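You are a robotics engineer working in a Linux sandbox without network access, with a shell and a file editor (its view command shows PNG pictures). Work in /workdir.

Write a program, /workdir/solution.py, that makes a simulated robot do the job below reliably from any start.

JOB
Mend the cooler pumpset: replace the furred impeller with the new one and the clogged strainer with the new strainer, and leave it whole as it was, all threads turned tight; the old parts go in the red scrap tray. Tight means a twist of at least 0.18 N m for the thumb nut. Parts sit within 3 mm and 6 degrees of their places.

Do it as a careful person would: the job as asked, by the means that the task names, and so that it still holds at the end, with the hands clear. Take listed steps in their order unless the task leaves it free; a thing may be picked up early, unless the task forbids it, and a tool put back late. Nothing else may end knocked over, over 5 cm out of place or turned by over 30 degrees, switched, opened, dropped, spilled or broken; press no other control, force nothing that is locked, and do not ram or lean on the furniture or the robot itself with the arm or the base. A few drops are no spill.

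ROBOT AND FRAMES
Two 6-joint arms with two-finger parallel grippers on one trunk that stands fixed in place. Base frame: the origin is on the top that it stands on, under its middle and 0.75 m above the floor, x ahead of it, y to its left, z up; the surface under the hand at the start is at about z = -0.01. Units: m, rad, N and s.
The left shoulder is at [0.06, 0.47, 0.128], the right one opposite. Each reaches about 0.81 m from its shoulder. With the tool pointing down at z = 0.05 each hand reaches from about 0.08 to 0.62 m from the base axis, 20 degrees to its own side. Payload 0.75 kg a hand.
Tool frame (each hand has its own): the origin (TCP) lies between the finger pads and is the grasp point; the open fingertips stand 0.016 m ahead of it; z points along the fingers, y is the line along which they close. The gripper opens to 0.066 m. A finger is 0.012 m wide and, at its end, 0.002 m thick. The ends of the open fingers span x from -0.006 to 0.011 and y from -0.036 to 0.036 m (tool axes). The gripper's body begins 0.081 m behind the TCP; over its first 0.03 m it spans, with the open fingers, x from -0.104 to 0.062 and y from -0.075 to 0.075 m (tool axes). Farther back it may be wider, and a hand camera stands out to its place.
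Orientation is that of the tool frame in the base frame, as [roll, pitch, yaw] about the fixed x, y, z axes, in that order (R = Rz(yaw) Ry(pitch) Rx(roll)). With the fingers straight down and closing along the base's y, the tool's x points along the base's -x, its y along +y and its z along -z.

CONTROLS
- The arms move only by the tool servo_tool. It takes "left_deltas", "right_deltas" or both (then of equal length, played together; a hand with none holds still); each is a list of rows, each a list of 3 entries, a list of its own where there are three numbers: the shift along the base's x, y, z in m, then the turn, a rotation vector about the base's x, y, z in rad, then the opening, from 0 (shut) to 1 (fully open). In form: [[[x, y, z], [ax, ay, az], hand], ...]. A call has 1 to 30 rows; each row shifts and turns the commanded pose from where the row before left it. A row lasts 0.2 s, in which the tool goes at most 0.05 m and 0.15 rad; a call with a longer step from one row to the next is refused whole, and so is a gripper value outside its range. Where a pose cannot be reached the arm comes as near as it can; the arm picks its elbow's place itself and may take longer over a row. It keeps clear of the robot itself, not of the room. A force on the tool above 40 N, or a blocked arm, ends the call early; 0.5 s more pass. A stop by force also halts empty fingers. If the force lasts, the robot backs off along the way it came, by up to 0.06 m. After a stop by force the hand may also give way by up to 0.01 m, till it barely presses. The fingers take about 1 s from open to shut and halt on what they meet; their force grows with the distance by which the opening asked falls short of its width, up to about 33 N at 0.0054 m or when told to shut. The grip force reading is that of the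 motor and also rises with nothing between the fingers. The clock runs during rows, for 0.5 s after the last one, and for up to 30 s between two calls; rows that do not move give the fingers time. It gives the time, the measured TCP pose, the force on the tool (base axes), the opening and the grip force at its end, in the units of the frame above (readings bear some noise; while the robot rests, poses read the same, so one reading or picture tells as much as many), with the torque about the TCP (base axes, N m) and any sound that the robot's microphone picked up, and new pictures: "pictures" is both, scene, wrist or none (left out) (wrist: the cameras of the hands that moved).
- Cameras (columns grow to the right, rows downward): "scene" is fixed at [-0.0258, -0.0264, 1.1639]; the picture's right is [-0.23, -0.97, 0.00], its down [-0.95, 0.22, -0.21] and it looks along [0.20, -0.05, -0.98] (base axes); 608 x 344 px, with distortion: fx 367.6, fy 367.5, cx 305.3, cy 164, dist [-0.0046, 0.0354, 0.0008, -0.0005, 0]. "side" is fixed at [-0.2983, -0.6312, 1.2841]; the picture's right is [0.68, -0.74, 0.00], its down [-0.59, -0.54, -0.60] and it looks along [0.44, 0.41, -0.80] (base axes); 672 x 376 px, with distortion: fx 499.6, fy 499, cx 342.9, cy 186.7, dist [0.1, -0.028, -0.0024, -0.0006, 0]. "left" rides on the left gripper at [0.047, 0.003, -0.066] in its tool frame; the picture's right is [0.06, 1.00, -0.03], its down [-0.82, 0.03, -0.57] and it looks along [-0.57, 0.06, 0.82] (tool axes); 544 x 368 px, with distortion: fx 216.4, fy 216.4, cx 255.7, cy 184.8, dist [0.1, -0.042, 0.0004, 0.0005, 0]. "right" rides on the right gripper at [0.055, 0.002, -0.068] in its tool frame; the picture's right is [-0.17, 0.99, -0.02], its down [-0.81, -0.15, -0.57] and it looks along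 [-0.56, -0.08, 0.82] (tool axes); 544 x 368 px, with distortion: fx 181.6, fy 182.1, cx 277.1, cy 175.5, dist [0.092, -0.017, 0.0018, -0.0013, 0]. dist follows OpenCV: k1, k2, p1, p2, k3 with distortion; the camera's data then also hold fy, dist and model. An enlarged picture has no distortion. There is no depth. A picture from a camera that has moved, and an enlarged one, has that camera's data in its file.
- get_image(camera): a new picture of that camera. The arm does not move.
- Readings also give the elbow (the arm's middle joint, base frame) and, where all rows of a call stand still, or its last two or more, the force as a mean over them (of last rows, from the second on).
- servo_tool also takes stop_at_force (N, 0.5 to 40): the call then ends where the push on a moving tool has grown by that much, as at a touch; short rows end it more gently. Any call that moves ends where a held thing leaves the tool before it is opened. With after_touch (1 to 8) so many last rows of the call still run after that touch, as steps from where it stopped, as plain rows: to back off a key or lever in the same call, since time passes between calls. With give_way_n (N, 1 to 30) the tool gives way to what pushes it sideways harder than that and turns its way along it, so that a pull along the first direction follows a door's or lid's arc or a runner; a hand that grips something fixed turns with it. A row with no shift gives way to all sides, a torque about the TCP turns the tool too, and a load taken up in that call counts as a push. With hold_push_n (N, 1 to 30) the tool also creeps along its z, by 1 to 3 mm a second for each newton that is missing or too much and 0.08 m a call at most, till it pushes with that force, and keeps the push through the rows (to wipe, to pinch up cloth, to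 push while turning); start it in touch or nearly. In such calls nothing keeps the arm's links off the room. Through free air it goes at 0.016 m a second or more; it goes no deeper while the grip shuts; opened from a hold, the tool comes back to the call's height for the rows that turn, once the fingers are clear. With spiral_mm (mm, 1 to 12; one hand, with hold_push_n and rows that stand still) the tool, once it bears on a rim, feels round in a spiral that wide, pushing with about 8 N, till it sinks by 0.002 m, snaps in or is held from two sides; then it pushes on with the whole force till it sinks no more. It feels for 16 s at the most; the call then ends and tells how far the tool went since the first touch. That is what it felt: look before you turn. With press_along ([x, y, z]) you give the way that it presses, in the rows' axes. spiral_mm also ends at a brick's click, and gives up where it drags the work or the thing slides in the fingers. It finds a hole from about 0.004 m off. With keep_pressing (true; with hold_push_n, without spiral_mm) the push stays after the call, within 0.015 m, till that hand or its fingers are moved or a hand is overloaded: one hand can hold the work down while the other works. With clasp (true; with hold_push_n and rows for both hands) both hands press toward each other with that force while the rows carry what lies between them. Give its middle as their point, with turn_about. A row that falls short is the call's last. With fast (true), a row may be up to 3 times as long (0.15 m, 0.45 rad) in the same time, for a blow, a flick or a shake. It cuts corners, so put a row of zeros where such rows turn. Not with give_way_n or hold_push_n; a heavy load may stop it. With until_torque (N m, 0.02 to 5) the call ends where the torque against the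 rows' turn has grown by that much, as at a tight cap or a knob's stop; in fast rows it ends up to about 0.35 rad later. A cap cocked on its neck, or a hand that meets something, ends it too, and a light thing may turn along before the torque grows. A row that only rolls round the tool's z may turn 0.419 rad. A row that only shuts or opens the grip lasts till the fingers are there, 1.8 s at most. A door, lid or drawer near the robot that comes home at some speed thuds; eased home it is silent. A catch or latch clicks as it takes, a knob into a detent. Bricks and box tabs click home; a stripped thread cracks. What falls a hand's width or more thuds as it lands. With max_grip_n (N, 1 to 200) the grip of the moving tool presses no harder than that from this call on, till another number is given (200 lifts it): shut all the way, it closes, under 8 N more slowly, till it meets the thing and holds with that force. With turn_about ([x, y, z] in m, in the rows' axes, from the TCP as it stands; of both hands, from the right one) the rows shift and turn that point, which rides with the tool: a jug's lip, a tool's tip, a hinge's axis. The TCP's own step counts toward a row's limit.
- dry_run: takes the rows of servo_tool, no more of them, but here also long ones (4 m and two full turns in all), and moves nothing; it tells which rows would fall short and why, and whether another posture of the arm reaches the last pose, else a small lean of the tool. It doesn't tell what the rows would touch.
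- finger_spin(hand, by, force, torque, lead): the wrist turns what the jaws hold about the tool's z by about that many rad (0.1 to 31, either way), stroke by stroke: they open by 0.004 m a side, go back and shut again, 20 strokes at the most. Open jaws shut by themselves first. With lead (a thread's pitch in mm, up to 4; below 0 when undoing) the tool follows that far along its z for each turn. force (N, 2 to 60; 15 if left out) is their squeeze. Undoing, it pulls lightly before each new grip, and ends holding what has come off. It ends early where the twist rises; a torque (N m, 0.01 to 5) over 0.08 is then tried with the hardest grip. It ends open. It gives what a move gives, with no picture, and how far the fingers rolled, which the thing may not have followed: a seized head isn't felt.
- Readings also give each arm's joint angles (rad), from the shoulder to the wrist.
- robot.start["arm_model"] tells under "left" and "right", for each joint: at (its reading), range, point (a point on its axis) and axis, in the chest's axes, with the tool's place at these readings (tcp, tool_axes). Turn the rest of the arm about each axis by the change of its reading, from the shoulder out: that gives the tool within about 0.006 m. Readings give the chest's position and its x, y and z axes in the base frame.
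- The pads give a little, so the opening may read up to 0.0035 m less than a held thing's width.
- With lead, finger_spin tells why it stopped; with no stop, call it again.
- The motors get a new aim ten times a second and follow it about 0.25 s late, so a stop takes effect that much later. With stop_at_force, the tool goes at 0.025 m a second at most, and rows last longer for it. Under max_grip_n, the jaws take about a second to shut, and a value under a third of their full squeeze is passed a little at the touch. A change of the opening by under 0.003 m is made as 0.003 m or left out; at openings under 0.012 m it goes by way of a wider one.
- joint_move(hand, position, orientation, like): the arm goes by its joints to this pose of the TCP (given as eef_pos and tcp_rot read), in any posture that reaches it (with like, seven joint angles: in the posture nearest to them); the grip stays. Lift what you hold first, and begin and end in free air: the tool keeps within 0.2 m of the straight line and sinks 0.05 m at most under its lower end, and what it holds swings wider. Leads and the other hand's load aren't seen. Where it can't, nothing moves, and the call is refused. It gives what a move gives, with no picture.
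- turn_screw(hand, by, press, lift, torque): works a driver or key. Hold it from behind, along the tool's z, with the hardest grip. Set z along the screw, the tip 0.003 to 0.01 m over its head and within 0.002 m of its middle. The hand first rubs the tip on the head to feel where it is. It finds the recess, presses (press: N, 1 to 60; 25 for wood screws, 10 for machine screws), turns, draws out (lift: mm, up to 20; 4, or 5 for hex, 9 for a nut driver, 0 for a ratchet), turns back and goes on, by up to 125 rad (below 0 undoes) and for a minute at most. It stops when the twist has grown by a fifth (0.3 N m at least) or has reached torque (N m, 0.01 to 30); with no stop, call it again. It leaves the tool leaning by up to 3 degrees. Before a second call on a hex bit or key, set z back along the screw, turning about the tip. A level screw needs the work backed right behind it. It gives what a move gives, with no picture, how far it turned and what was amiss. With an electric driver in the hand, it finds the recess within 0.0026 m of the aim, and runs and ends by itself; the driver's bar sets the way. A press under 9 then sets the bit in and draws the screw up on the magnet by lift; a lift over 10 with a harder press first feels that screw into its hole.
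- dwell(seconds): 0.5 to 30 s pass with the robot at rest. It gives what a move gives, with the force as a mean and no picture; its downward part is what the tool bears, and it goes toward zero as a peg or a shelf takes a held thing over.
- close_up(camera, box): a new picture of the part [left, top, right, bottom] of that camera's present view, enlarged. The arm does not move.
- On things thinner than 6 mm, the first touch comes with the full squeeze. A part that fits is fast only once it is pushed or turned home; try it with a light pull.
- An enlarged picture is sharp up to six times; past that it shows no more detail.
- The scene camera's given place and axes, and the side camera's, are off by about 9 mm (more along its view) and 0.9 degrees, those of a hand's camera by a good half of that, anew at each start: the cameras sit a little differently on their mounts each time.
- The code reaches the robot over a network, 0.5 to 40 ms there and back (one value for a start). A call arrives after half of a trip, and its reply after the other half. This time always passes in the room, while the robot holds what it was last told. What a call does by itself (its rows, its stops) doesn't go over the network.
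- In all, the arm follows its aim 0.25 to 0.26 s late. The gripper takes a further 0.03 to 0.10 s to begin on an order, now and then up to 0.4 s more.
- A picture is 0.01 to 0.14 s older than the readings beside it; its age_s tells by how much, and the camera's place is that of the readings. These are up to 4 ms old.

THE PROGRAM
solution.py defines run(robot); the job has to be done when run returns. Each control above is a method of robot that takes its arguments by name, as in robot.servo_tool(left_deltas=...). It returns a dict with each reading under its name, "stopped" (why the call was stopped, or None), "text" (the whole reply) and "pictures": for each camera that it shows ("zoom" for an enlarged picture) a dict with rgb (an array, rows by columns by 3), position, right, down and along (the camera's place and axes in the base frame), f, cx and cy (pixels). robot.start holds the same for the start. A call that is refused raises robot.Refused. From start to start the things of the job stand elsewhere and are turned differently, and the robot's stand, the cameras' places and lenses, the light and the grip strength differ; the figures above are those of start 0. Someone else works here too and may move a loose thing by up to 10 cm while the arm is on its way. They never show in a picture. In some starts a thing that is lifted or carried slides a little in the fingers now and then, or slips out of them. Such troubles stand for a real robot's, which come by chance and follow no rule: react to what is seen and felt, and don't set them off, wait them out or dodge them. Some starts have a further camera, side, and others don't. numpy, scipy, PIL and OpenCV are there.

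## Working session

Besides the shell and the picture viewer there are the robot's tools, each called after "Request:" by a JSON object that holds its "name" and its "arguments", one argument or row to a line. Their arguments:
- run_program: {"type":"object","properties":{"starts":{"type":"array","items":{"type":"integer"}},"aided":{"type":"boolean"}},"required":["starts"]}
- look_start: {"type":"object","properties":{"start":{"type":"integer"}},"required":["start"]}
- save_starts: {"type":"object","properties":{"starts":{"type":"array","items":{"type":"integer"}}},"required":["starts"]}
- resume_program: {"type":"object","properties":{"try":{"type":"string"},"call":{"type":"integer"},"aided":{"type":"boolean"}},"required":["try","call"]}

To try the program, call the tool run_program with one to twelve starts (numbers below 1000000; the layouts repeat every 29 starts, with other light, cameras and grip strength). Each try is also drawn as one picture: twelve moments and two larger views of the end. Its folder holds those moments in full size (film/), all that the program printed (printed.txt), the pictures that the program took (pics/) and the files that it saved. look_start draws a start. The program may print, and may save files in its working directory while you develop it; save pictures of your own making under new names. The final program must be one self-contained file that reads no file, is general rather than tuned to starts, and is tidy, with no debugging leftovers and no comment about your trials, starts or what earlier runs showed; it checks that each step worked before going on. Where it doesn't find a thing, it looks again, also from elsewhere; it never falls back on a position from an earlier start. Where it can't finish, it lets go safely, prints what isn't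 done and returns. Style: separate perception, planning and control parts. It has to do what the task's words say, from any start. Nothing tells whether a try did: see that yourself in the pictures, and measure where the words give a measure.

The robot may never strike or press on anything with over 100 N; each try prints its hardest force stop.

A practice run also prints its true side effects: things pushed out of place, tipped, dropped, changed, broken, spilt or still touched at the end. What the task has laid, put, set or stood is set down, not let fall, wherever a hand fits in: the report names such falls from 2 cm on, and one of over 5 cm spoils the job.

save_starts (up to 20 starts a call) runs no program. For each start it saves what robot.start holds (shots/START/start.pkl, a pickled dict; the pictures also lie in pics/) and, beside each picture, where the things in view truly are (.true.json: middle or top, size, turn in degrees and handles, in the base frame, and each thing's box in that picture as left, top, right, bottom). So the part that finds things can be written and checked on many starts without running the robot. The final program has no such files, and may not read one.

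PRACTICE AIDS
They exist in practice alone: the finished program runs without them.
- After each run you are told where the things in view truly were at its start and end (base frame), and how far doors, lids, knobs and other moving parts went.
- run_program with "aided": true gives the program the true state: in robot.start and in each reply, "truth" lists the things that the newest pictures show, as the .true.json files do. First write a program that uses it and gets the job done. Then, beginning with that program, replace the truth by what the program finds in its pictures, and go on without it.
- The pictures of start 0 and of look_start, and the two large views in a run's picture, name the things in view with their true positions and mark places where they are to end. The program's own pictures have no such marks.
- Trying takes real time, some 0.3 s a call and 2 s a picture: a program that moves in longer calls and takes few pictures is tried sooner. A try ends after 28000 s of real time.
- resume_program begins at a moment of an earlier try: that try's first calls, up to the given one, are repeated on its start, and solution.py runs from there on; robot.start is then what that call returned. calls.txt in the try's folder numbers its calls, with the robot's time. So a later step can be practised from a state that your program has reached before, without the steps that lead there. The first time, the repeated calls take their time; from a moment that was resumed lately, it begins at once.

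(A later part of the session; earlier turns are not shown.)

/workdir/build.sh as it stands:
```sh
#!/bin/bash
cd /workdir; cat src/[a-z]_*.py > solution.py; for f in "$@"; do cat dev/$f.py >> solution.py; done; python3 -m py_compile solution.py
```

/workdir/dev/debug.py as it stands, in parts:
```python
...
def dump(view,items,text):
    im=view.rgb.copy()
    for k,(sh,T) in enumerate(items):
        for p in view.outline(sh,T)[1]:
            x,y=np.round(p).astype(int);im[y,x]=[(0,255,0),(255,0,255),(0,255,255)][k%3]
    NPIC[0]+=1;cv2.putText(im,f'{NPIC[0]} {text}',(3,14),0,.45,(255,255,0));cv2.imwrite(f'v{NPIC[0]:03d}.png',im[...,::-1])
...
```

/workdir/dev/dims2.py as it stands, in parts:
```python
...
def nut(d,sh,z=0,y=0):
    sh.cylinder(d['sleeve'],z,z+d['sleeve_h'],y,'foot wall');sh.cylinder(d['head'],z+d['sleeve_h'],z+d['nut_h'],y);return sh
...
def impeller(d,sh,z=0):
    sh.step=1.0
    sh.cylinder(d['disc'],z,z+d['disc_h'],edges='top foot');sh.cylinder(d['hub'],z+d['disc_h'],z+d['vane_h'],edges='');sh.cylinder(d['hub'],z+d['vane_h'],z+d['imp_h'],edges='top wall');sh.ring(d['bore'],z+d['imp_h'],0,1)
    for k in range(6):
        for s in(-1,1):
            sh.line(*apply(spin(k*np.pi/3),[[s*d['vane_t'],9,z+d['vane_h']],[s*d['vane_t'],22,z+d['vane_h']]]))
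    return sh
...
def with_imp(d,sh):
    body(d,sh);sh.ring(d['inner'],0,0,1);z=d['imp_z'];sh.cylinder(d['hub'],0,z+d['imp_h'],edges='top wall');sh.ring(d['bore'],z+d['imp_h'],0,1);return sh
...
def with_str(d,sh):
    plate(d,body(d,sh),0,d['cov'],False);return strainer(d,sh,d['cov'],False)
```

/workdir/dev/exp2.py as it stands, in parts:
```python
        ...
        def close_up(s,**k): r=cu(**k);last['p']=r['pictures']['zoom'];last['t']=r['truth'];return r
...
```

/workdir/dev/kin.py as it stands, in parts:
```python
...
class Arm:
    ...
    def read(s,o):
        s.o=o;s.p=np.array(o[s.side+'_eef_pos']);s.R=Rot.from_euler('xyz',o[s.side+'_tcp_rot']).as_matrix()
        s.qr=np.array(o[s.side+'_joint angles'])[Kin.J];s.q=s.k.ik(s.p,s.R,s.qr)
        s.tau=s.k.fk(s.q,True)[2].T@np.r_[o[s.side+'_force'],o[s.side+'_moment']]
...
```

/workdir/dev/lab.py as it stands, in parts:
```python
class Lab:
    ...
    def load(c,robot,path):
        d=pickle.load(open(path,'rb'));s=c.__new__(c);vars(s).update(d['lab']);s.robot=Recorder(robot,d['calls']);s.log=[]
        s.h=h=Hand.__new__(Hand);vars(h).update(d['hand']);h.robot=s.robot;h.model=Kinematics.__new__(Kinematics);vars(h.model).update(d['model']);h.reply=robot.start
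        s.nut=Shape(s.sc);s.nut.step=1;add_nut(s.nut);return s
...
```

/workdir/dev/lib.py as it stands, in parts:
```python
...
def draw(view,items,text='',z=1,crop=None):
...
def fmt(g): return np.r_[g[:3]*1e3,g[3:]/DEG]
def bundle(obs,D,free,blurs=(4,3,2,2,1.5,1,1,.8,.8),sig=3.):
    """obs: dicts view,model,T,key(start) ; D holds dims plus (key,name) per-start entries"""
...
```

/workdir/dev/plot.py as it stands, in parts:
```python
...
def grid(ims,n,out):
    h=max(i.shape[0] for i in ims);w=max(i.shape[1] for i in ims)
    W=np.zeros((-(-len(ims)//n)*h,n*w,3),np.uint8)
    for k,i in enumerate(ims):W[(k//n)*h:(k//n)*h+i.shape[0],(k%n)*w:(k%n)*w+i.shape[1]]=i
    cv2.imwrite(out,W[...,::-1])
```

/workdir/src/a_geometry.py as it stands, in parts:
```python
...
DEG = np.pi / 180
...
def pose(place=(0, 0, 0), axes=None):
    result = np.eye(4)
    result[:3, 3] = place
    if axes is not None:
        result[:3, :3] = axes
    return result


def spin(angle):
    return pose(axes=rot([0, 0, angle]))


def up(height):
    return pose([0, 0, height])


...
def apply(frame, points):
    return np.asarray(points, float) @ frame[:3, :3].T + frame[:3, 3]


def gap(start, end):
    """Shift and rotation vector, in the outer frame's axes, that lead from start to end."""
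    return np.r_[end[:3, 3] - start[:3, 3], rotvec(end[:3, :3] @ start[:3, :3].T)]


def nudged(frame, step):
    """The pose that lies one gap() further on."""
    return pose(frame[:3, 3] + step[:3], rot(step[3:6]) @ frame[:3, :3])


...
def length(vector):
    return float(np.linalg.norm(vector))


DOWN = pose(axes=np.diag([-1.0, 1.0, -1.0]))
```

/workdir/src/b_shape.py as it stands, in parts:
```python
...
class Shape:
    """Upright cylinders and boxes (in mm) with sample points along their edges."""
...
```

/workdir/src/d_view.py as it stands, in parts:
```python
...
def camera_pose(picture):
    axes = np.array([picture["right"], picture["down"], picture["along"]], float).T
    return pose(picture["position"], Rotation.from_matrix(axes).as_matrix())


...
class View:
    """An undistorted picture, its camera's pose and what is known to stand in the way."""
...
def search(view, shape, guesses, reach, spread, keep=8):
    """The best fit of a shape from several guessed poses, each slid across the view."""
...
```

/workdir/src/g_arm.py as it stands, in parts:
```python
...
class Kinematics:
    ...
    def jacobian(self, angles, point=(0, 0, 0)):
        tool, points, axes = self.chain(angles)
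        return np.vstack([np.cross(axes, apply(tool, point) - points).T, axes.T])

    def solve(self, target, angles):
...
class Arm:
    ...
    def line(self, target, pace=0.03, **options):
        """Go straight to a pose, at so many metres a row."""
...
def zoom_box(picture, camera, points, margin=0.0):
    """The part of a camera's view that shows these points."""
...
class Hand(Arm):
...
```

```bash
cd /workdir/dev && cat > cal7.py <<'E'
from lib import *
exec(open('dims2.py').read())
D=pickle.load(open('D6.pkl','rb'));D.update(disc=23,disc_h=2.4,vane_h=14,vane_t=1,imp_h=29.5)
obs=[]
for s in (1,6,9,3):
    S,L=pickle.load(open(f'../runs/006_start{s}/log.pkl','rb'))
    T={t['name']:t for t in S['truth'] if 'centre' in t};sc=T['pump cover']['size'][0]/.1204;t=T['new impeller'];print(s,sc,np.array(t['size'])/sc*1e3)
    for tag,o,p in L:
        if tag not in('imp_a','imp_b'):continue
        T0=pose([*t['centre'][:2],t['foot_top_z'][0]])@spin((t['yaw']+90)*DEG);v=View(p)
        f=search(v,impeller(D,Shape(sc)),[up(d)@T0 for d in np.arange(-.02,.021,.005)],.03,[.02]*3+[.06]*3)
        obs.append(dict(view=v,model=impeller,T=f.frame,key=s,scale=sc,tag=tag))
log,tr=pickle.load(open('../runs/010_start33/log.pkl','rb'))
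def with_imp2(d,sh):
    with_imp(d,sh);z=d['imp_z']
    for k in range(6):
        for s in(-1,1): sh.line(*apply(spin(k*np.pi/3),[[s*d['vane_t'],9,z+d['vane_h']],[s*d['vane_t'],22,z+d['vane_h']]]))
    return sh
for i,l in enumerate(log):
    m={'impeller':with_imp2,'impeller_hover':with_imp2,'parked_impeller':impeller}.get(l['tag'])
    if not m:continue
    v=View(l['pic'],l['cam']);v.free=l['free'];T=l['P']
    if 'parked' in l['tag']:T=search(v,m(D,Shape(l['sc'])),[up(z)@T for z in(-.01,-.005,0,.005)],.02,[.02]*3+[.03]*3).frame
    obs.append(dict(view=v,model=m,T=T,key=0,scale=l['sc'],tag=l['tag']))
free='disc disc_h hub bore imp_h vane_h vane_t imp_z'.split()
sd=bundle(obs,D,[k for k in free if k not in('vane_t','disc_h')],(3,2,1.5));sd=bundle(obs,D,free,(1,.8,.8,.8))
print(' '.join(f'{k} {D[k]:.2f}({sd[k]:.2f})' for k in free));print([(o['tag'],round(float(o['sup']),2)) for o in obs])
ims=[draw(obs[i]['view'],[(obs[i]['model'](D,Shape(obs[i]['scale'])),obs[i]['T'])],obs[i]['tag'],z=2,crop=(544,360)) for i in(0,1,3,5,7,10)]
# nuts
obs=[]
def whole(d,sh):
    with_str(d,sh);sh.step=1
    for y,k in((-50,'n0'),(50,'n1')):
        if k in d: nut(d,sh,d['cov']+d['plate']+d[k],y)
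    return sh
free='sleeve sleeve_h head nut_h'.split()
for s in (1,6,9,3):
    S,L=pickle.load(open(f'../runs/006_start{s}/log.pkl','rb'))
    T={t['name']:t for t in S['truth'] if 'centre' in t};sc=T['pump cover']['size'][0]/.1204;t=T['pump cover']
    nuts=sorted([t for t in S['truth'] if t['name']=='thumb nut'],key=lambda t:t['centre'][1]);print([n['foot_top_z'] for n in nuts],t['foot_top_z'])
    for k,n in zip(('n0','n1'),nuts):D[(s,k)]=(n['foot_top_z'][0]-t['foot_top_z'][0])*1e3/sc-8.25;free.append((s,k))
    for tag,o,p in L:
        if not tag.startswith(('pump_y','pump_o')):continue
        T0=pose([*t['centre'][:2],t['foot_top_z'][0]])@spin((t['yaw']+90)*DEG);v=View(p)
        f=search(v,whole(dict(D,n0=D[(s,'n0')],n1=D[(s,'n1')]),Shape(sc)),[up(d)@T0 for d in np.arange(-.02,.021,.005)],.03,[.02]*3+[.06]*3)
        obs.append(dict(view=v,model=whole,T=f.frame,key=s,scale=sc,tag=tag))
sd=bundle(obs,D,free,(2,1.5,1,.8));print(' '.join(f'{k} {D[k]:.2f}({sd[k]:.2f})' for k in free))
for i in(4,5,12):
    o=obs[i];s=o['key'];ims.append(draw(o['view'],[(whole(dict(D,n0=D[(s,'n0')],n1=D[(s,'n1')]),Shape(o['scale'])),o['T'])],o['tag'],z=1.3,crop=(544,360)))
grid(ims,3,'/tmp/a.png')
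E
sed -i "s/dict(D,n0=D\[(s,'n0')\],n1=D\[(s,'n1')\])/{**D,'n0':D[(s,'n0')],'n1':D[(s,'n1')]}/g" cal7.py; time python3 cal7.py
```

```text
1 0.9634551495016612 [45.67 43.59 30.1 ]
6 1.0963455149501662 [46.52 42.87 30.1 ]
9 1.0465116279069768 [45.87 43.   29.62]
3 0.9966777408637874 [46.15 43.14 30.1 ]
disc 23.17(0.06) disc_h 2.53(0.04) hub 8.22(0.02) bore 4.03(0.02) imp_h 29.46(0.11) vane_h 12.88(0.06) vane_t 1.12(0.01) imp_z -16.39(0.12)
[('imp_a', 0.58), ('imp_b', 0.6), ('imp_a', 0.61), ('imp_b', 0.62), ('imp_a', 0.55), ('imp_b', 0.65), ('imp_a', 0.63), ('imp_b', 0.63), ('impeller', 0.74), ('impeller', 0.72), ('impeller', 0.54), ('impeller', 0.73), ('impeller_hover', 0.7), ('parked_impeller', 0.64), ('parked_impeller', 0.68)]
[[0.127, 0.171], [0.125, 0.169]] [0.117, 0.134]
[[0.146, 0.197], [0.146, 0.197]] [0.138, 0.157]
[[0.134, 0.183], [0.135, 0.184]] [0.126, 0.145]
[[0.127, 0.173], [0.127, 0.173]] [0.119, 0.136]
sleeve 7.01(0.01) sleeve_h 33.04(0.05) head 12.23(0.00) nut_h 46.31(0.05) (1, 'n0') 1.46(0.05) (1, 'n1') -0.53(0.05) (6, 'n0') -0.46(0.05) (6, 'n1') -0.46(0.05) (9, 'n0') -0.51(0.05) (9, 'n1') 0.25(0.05) (3, 'n0') -0.50(0.05) (3, 'n1') -0.44(0.06)
real	0m39.558s
user	0m39.254s
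sys	0m0.495s
```

View /tmp/a.png

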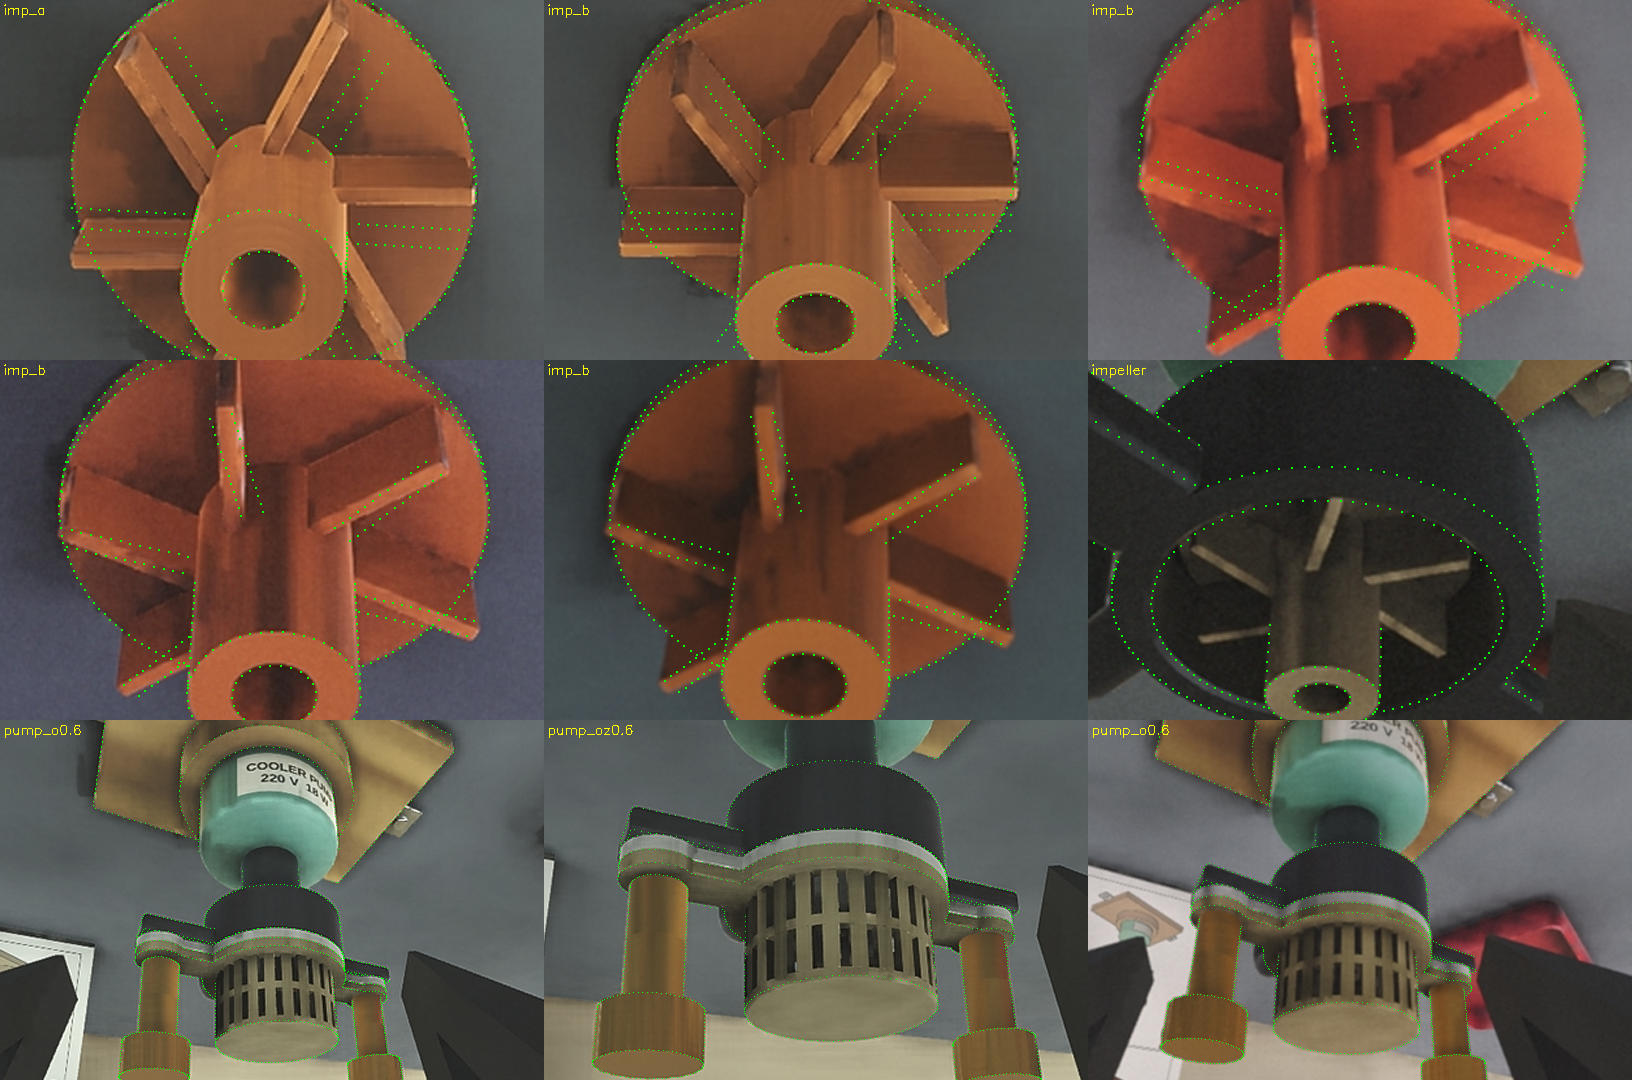

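```bash
cd /workdir/dev && sed -i "s/s\*d\['vane_t'\],9,/s*d['vane_t']+d['vo0'],9,/; s/s\*d\['vane_t'\],22,/s*d['vane_t']+d['vo1'],22,/" dims2.py cal7.py && sed -i "s/vane_h=14,vane_t=1,/vane_h=13,vane_t=.75,vo0=-3,vo1=-3,/" cal7.py && sed -n '1,/^# nuts/p' cal7.py > cal8.py && echo "grid(ims,3,'/tmp/a.png')" >> cal8.py && python3 cal8.py
```

```text
1 0.9634551495016612 [45.67 43.59 30.1 ]
6 1.0963455149501662 [46.52 42.87 30.1 ]
9 1.0465116279069768 [45.87 43.   29.62]
3 0.9966777408637874 [46.15 43.14 30.1 ]
disc 22.85(0.02) disc_h 2.48(0.04) hub 8.22(0.02) bore 3.98(0.01) imp_h 28.99(0.07) vane_h 12.73(0.05) vane_t 0.98(0.01) imp_z -15.91(0.09)
[('imp_a', 0.72), ('imp_b', 0.77), ('imp_a', 0.7), ('imp_b', 0.75), ('imp_a', 0.66), ('imp_b', 0.74), ('imp_a', 0.71), ('imp_b', 0.75), ('impeller', 0.74), ('impeller', 0.72), ('impeller', 0.53), ('impeller', 0.73), ('impeller_hover', 0.7), ('parked_impeller', 0.76), ('parked_impeller', 0.77)]
```

View /tmp/a.png

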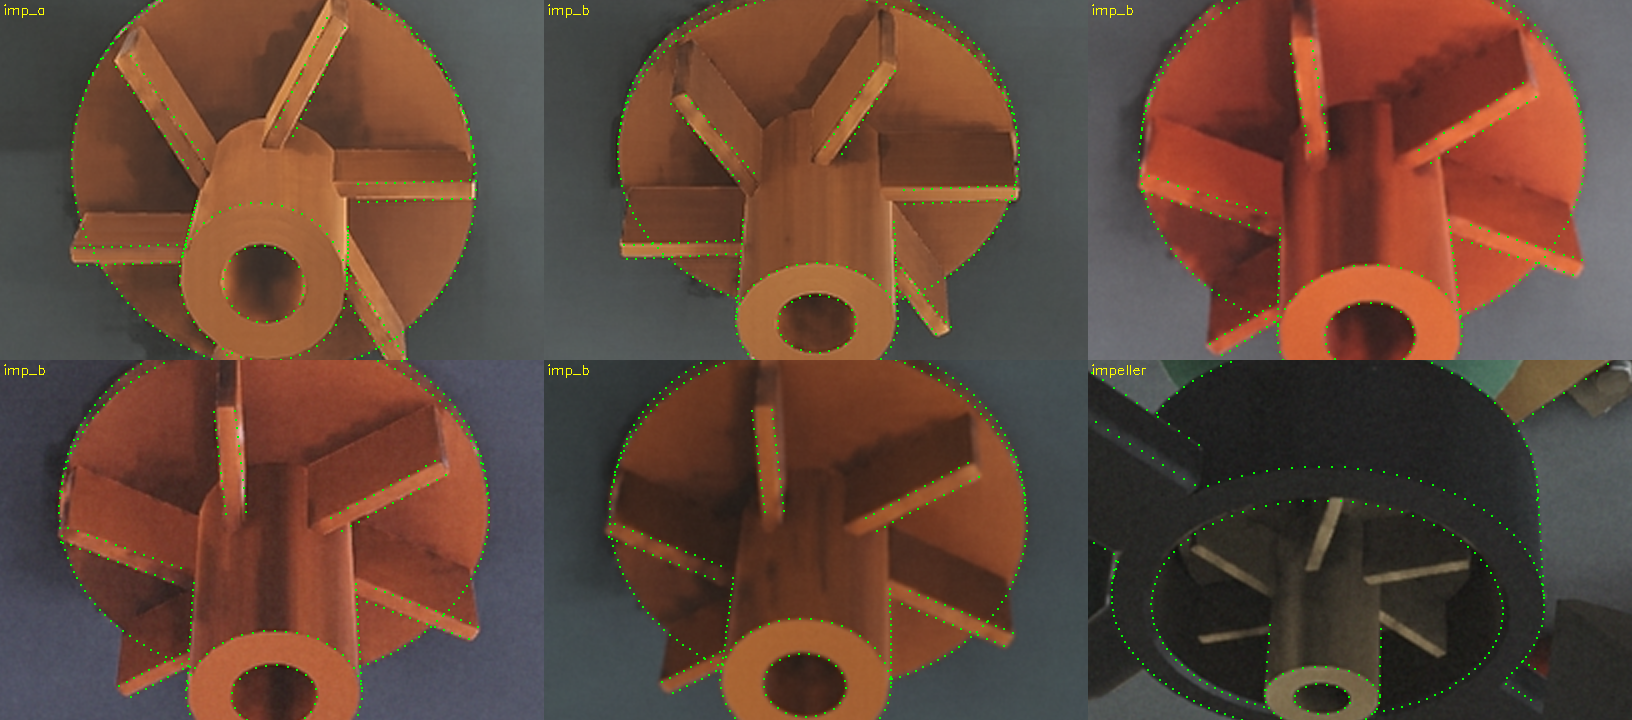

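```bash
cd /workdir/dev && sed -i "s/free='disc disc_h hub bore imp_h vane_h vane_t imp_z'/free='disc disc_h hub bore imp_h vane_h vane_t imp_z vo0'/" cal8.py && python3 cal8.py | tail -2 && cat > stiff.py <<'E'
from lib import *
np.set_printoptions(precision=3,suppress=True,linewidth=200)
log,tr=pickle.load(open('../runs/010_start33/log.pkl','rb'))
d=pickle.load(open('../runs/010_start33/ck_nuts.pkl','rb'));K=Kinematics.__new__(Kinematics);vars(K).update(d['model'])
cmd=None;rows=[]
for n,name,k,r in tr:
    if 'right_deltas' not in k:continue
    T=pose(r['right_eef_pos'],Rotation.from_euler('xyz',r['right_tcp_rot']).as_matrix());q=K.solve(T,np.array(r['right_joint angles'])[K.JOINTS])
    if n in(202,203,204,205):print(n,np.array(r['right_joint angles']),np.array([x[0]+x[1] for x in k['right_deltas']])[:3],r['right_eef_pos'])
    if r['stopped']:cmd=T;continue
    if cmd is None:continue
    for a,b,_ in k['right_deltas']:cmd=nudged(cmd,np.r_[a,b])
    rows.append(np.r_[n,K.solve(cmd,q)-q,-K.jacobian(q).T@np.r_[r['right_force'],r['right_moment']],q])
R=np.array(rows);ps=[]
for j in range(6):
    dw,dt=np.diff(R[:,1+j]),np.diff(R[:,7+j]);ok=(np.abs(np.diff(R[:,13:],axis=0)).max(1)<.05)&(R[1:,0]>65)
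    k=dw[ok]@dt[ok]/(dw[ok]@dw[ok]);print(j,k,np.std(dt[ok]-k*dw[ok])/1.41)
    print('   bias',((R[:,1+j]-R[:,7+j]/k)*1e3)[30::14].round(0));print('   tau',R[:,7+j][30::14].round(2))
E
python3 stiff.py
```

```text
disc 23.17(0.06) disc_h 2.52(0.04) hub 8.22(0.02) bore 4.03(0.02) imp_h 29.42(0.10) vane_h 12.95(0.06) vane_t 0.99(0.01) imp_z -16.36(0.12) vo0 -3.51(0.02)
[('imp_a', 0.77), ('imp_b', 0.82), ('imp_a', 0.76), ('imp_b', 0.79), ('imp_a', 0.7), ('imp_b', 0.79), ('imp_a', 0.76), ('imp_b', 0.78), ('impeller', 0.74), ('impeller', 0.72), ('impeller', 0.54), ('impeller', 0.73), ('impeller_hover', 0.7), ('parked_impeller', 0.8), ('parked_impeller', 0.79)]
203 [ 1.141  0.773  0.     0.382 -0.101  2.053 -2.704] [[ 0.     0.     0.015  0.     0.    -0.   ]
 [ 0.     0.     0.     0.     0.     0.   ]] [0.2899, -0.0109, 0.2235]
204 [ 1.141  0.853  0.     0.227 -0.11   2.152 -1.855] [[ 0.    -0.    -0.     0.012 -0.032 -0.369]
 [ 0.    -0.    -0.     0.012 -0.032 -0.369]
 [ 0.    -0.    -0.     0.012 -0.032 -0.369]] [0.289, -0.0125, 0.2235]
205 [ 1.145  0.805  0.     0.229 -0.108  2.201 -1.855] [[-0.006 -0.01   0.033  0.038 -0.008  0.005]
 [-0.004 -0.007  0.013  0.001  0.003  0.   ]
 [ 0.     0.     0.     0.     0.     0.   ]] [0.2812, -0.0254, 0.2486]
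0 43.04765371605559 0.2546036707897164
   bias [-20. -18. -45.  -4. -24. -21. -22. -36. -32. -11.  -7.  -1. -15.  -4.  -1.   3.   7.  10.  -4.]
   tau [-0.21 -0.32  0.67  0.2   0.02  0.06 -0.03  0.39  0.25  0.3  -0.16 -0.41  0.27  0.07 -0.05 -0.74 -0.43 -0.45 -0.15]
1 79.91297366337606 1.4708437563116425
   bias [   2.   -1.   28.  -11.  -41.  -32.  -37.  -27. -132.  -11.  -30.  -26.   13.    2.   23.  -23.   13.  -11.   17.]
   tau [-0.88  0.61 -1.8   3.53  1.47  0.97  2.72  0.42  0.77  3.74  0.61 -0.03 -0.49  0.36  1.6   0.11 -3.27  2.59 -1.75]
2 333.9733533802112 1.615662558623134
   bias [ -2.  -7.  19.  -5. -14. -12. -14.  42. 265.  -7.  39.  39.  43.  30.   3.  47.  38.  10.  56.]
   tau [ 0.45 -0.65 -4.57  2.72  5.7   4.72  4.67  1.05 -0.05  2.99  2.98  3.7  -3.69 -2.83  1.77  3.9  -2.83  2.38 -5.06]
3 20.36292279036785 0.10831297295277446
   bias [  8.  15.  18. -34.  11.   8.   1.  15.  32. -34. -27. -15. -35. -33. -30. -40. -17. -35. -29.]
   tau [ 0.03 -0.22  0.09 -0.02 -0.12  0.13  0.07  0.12  0.06  0.03  0.02 -0.41  0.03 -0.03 -0.17 -0.01 -0.27 -0.07  0.  ]
4 -84.24361325133803 1.1167308098936526
   bias [  10.   -8.  -47.  -53.   56.   50.   35.  -32. -179.  -52.  -34.  -33.  -72.  -79.  -69.  -65.  -50.  -31.  -88.]
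   tau [ 0.98 -0.67 -2.34 -0.03  4.71  4.09  3.15  0.77 -0.78  0.3   2.04  2.09 -1.77 -2.43  0.15  2.16 -0.37  0.42 -3.22]
5 4.692585908246051 0.03414268916690353
   bias [-250. -238. -248. -195. -240. -251. -226. -239. 2620. 2640. 2621. 2619. 2611. 2610. 2664. 2643. 2623. 2629. 2612.]
   tau [ 0.04 -0.03  0.02 -0.03 -0.02  0.05 -0.07 -0.    0.05 -0.03 -0.06 -0.04 -0.03  0.04 -0.09  0.03 -0.03  0.05  0.02]
```

```bash
cd /workdir/dev && cat > stiff.py <<'E'
from lib import *
np.set_printoptions(precision=3,suppress=True,linewidth=200)
log,tr=pickle.load(open('../runs/010_start33/log.pkl','rb'))
d=pickle.load(open('../runs/010_start33/ck_nuts.pkl','rb'));K=Kinematics.__new__(Kinematics);vars(K).update(d['model'])
cmd=None;rows=[]
for n,name,k,r in tr:
    if 'right_deltas' not in k:continue
    T=pose(r['right_eef_pos'],Rotation.from_euler('xyz',r['right_tcp_rot']).as_matrix());q=K.solve(T,np.array(r['right_joint angles'])[K.JOINTS])
    if n>215 and cmd is None and length(r['right_force'])<3:cmd=T;continue
    if cmd is None:continue
    for a,b,_ in k['right_deltas']:cmd=nudged(cmd,np.r_[a,b])
    J=K.jacobian(q)
    rows.append(np.r_[n,K.solve(cmd,q)-q,-J[:3,:3].T@r['right_force'],-J[3:,3:].T@r['right_moment'],q])
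    if 340<n<360:print(n,(rows[-1][1:7]*1e3).round(0),rows[-1][7:13].round(2),r['right_force'],r['right_moment'],fmt(gap(T,cmd)).round(1))
R=np.array(rows);ps=[]
for j in range(6):
    dw,dt=np.diff(R[:,1+j]),np.diff(R[:,7+j]);ok=(np.abs(np.diff(R[:,13:],axis=0)).max(1)<.05)
    k=dw[ok]@dt[ok]/(dw[ok]@dw[ok]);print(j,k,np.std(dt[ok]-k*dw[ok])/1.41)
    print('   bias',((R[:,1+j]-R[:,7+j]/k)*1e3)[::6].round(0));print('   tau',R[:,7+j][::6].round(2))
E
python3 stiff.py
```

```text
341 [  0. -32.  12.  14.  -3.  -6.] [ -0.4  -10.94 -10.84   0.09   0.54  -0.03] [-8.5, -13.0, -24.4] [0.42, -0.35, -0.03] [-4.  -1.3 11.3  1.5  0.   0.3]
342 [  1. -33.  11.  13.  -4.  -6.] [ -0.26 -10.54 -10.7    0.05   0.52  -0.08] [-8.5, -13.6, -23.7] [0.42, -0.31, -0.08] [-4.  -1.  11.7  1.6 -0.1  0.3]
343 [  1. -34.  12.  13.  -5.  -5.] [ 0.27 -9.57 -9.61  0.01  0.49  0.02] [-6.6, -12.6, -21.6] [0.42, -0.25, 0.02] [-4.  -1.  12.2  1.7 -0.2  0.3]
344 [ -0. -34.  22.  14. -15.  -6.] [-0.15 -5.02 -4.97 -0.04  0.36 -0.  ] [-3.9, -6.1, -11.4] [0.33, -0.14, 0.0] [-3.8 -1.4  9.4  1.8 -0.1  0.3]
345 [  1. -33.  23.  13. -12.  -6.] [-0.46 -3.57 -3.12 -0.07  0.3  -0.03] [-2.6, -2.5, -8.0] [0.29, -0.09, -0.03] [-4.5 -2.   8.4  1.5  0.   0.3]
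347 [  1. -27.  63.  12. -35.   3.] [-0.05 -2.42 -5.62  0.02  0.28 -0.02] [-10.8, -18.5, -11.1] [0.24, -0.15, -0.02] [-4.2 -2.1 -5.6  0.3  0.6  0. ]
348 [  5. -23.  58.  14. -37.   9.] [ 0.64 -2.49 -5.49 -0.11  0.28  0.07] [-2.3, -21.5, -11.2] [0.29, 0.05, 0.07] [-5.5 -1.2 -5.5  0.3  0.7  0. ]
349 [  0.  14.  13.  21. -19. -11.] [ 0.1   2.75  2.42  0.1  -0.31  0.  ] [0.7, 2.9, 5.3] [-0.32, -0.06, 0.0] [ -4.   -1.1 -10.3  -0.3   1.1   0.2]
350 [  3.  14.  13.  16. -20.  -5.] [-0.1   2.52  2.12  0.11 -0.3   0.05] [0.2, 2.4, 4.9] [-0.31, -0.05, 0.05] [-4.6 -0.7 -9.9 -0.2  0.9  0.1]
351 [  3.  13.  15.  16. -22.  -5.] [-0.18  2.95  2.66  0.1  -0.27  0.04] [0.2, 3.5, 5.6] [-0.28, -0.04, 0.04] [ -4.6  -1.  -10.3  -0.2   0.9   0.1]
352 [  4.  13.  14.  16. -21.  -5.] [-0.36  2.36  1.94  0.11 -0.3   0.01] [-0.4, 2.2, 4.6] [-0.31, -0.06, 0.01] [ -4.8  -0.9 -10.   -0.2   0.9   0.1]
353 [  4.  13.  15.  16. -22.  -5.] [-0.65  2.53  2.53  0.11 -0.3   0.06] [-0.7, 4.1, 4.6] [-0.31, -0.04, 0.06] [ -4.8  -1.1 -10.4  -0.2   0.9   0.1]
354 [  3.  12.  17.  16. -21.  -5.] [-0.58  2.4   2.05  0.08 -0.29 -0.  ] [-0.8, 2.6, 4.6] [-0.3, -0.04, 0.0] [ -4.8  -1.8 -10.4  -0.3   0.9   0.1]
355 [  3.  13.  13.  16. -20.  -5.] [-0.42  2.35  2.28  0.15 -0.29  0.05] [-0.3, 3.5, 4.3] [-0.31, -0.09, 0.05] [-4.7 -0.9 -9.7 -0.2  0.9  0.1]
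356 [  4.  14.  12.  16. -18.  -5.] [-0.28  2.53  2.07  0.09 -0.28  0.07] [-0.2, 2.3, 4.9] [-0.29, -0.02, 0.07] [-4.7 -1.1 -9.9 -0.3  0.9  0.1]
357 [  3.  15.  14.  16. -21.  -5.] [ 0.09  2.42  2.23  0.12 -0.28  0.01] [0.7, 3.0, 4.5] [-0.3, -0.08, 0.01] [ -4.6  -1.3 -10.7  -0.3   0.9   0.1]
358 [  4.  14.  14.  16. -20.  -5.] [-0.06  2.95  2.55  0.12 -0.28  0.02] [0.4, 3.1, 5.6] [-0.3, -0.07, 0.02] [ -4.8  -1.3 -10.3  -0.3   0.9   0.1]
359 [  4.  13.  15.  16. -20.  -5.] [ 0.07  2.34  1.93  0.1  -0.26  0.04] [0.5, 2.1, 4.5] [-0.27, -0.05, 0.04] [ -4.8  -1.6 -10.2  -0.3   0.9   0.1]
0 -31.81073978086462 0.25411678449729197
   bias [  5.  -2.  -8.  -6.   3. -14. -12.  -3. -16.  -0.   1.  15.  12.  39. -16. -14.  -1. -17.   6.  10.  11.]
   tau [ 0.14  0.17 -0.03 -0.12  0.2  -0.12 -0.18  0.03 -0.43  0.03  0.07  0.41  0.35  0.77 -0.39 -0.44 -0.05 -0.65  0.07  0.25  0.36]
1 195.25281764883263 1.08362761650218
   bias [  4. -17. -45.  -5.  -3.  24.  10. -61. -28. -11.  -5.  20.   4.   1. -52.  25. -14.   0.   1.  -2. -35.]
   tau [ -0.81  -2.22   1.16  -3.21  -1.12   2.02  -2.23   0.44  -0.83  -2.5   -2.97   1.89   1.    -1.57   1.29 -10.64  -2.42   2.53   2.34  -0.63  -2.59]
2 357.9132384448972 1.2926707166472782
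   bias [ 3. 75. 19. 20. 34.  4.  5. 55. 19. 28. 14.  4. -1. 46. 30. 38. 78.  8.  9. 10. 75.]
   tau [ -1.04  -5.37   5.63  -3.43  -3.25   2.35  -1.64   3.73   1.58  -3.63  -3.15   2.18   2.44  -5.37   5.55 -10.24  -5.62   2.53   1.93  -0.39  -3.04]
3 7.36583591275709 0.05815777238058452
   bias [  1.  12.   2.  -4.  31.  40.  26.  40.  16.  23.  27.  15.  16. -26.   0.  -3.  10.   1.   2.  20.  19.]
   tau [-0.01  0.09  0.1   0.13 -0.13 -0.15 -0.08 -0.14 -0.05 -0.08 -0.11 -0.08 -0.07  0.08  0.12  0.13  0.02  0.11  0.1  -0.02  0.03]
4 33.31793631482204 0.141964651413824
   bias [ -7. -58. -12. -16. -11. -15. -23. -55.  -8. -23. -12. -14. -10. -30. -19. -16. -43. -14. -12. -26. -60.]
   tau [ 0.23  0.3  -0.23  0.31  0.01 -0.25  0.31  0.13 -0.32  0.28  0.29 -0.25 -0.27  0.31 -0.31  0.54  0.28 -0.3  -0.26  0.31  0.26]
5 4.625161778362149 0.03452424721868359
   bias [ -1.  -5.  -0.  -8. -11.  -9.  -3. -17.  -4.  -3.   4.   5.   7.  10.   1.   2.   8. -18. -14. -10.   2.]
   tau [ 0.01  0.01 -0.05  0.01  0.04 -0.1  -0.07  0.05 -0.01  0.01 -0.02 -0.04 -0.05 -0.06 -0.06 -0.03 -0.02  0.06  0.04  0.01 -0.01]
```

```bash
cd /workdir && cat > dev/exp4.py <<'E'
def run(robot):
    out=dict(start=robot.start,pics=[])
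    for side,y in(('left',.47),('right',-.47)):
        h=Hand(robot,side);h.line(pose([.3,y,.27])@DOWN)
    truth={}
    def shot(tag,cam,pts):
        p=robot.start['pictures'][cam];r=robot.close_up(camera=cam,box=zoom_box(p,camera_pose(p),np.array(pts,float)));out['pics'].append((tag,cam,r['pictures']['zoom']))
        for t in r['truth']:
            if 'centre' in t: truth[t['name']+('%d'%(t['centre'][1]*1e3) if 'nut' in t['name'] else '')]=t
    box=lambda x0,x1,y0,y1,z=0:[[x,y,k] for x in(x0,x1) for y in(y0,y1) for k in(0,z)]
    shot('all','scene',box(0,.6,-.55,.55));shot('right','scene',box(0,.6,-.55,.05));shot('left','scene',box(0,.6,-.05,.55))
    if 'side' in robot.start['pictures']: shot('all','side',box(0,.6,-.55,.55))
    for n in('pump cover','new strainer','new impeller'):
        if n in truth:
            x,y,z=truth[n]['centre'];r=.1 if n[0]=='p' else .08;shot(n,'scene',box(x-r,x+r,y-r,y+r,z))
    out['truth']=truth
    pickle.dump(out,open('log.pkl','wb'))
E
./build.sh debug exp4
```

```text
(no output)
```

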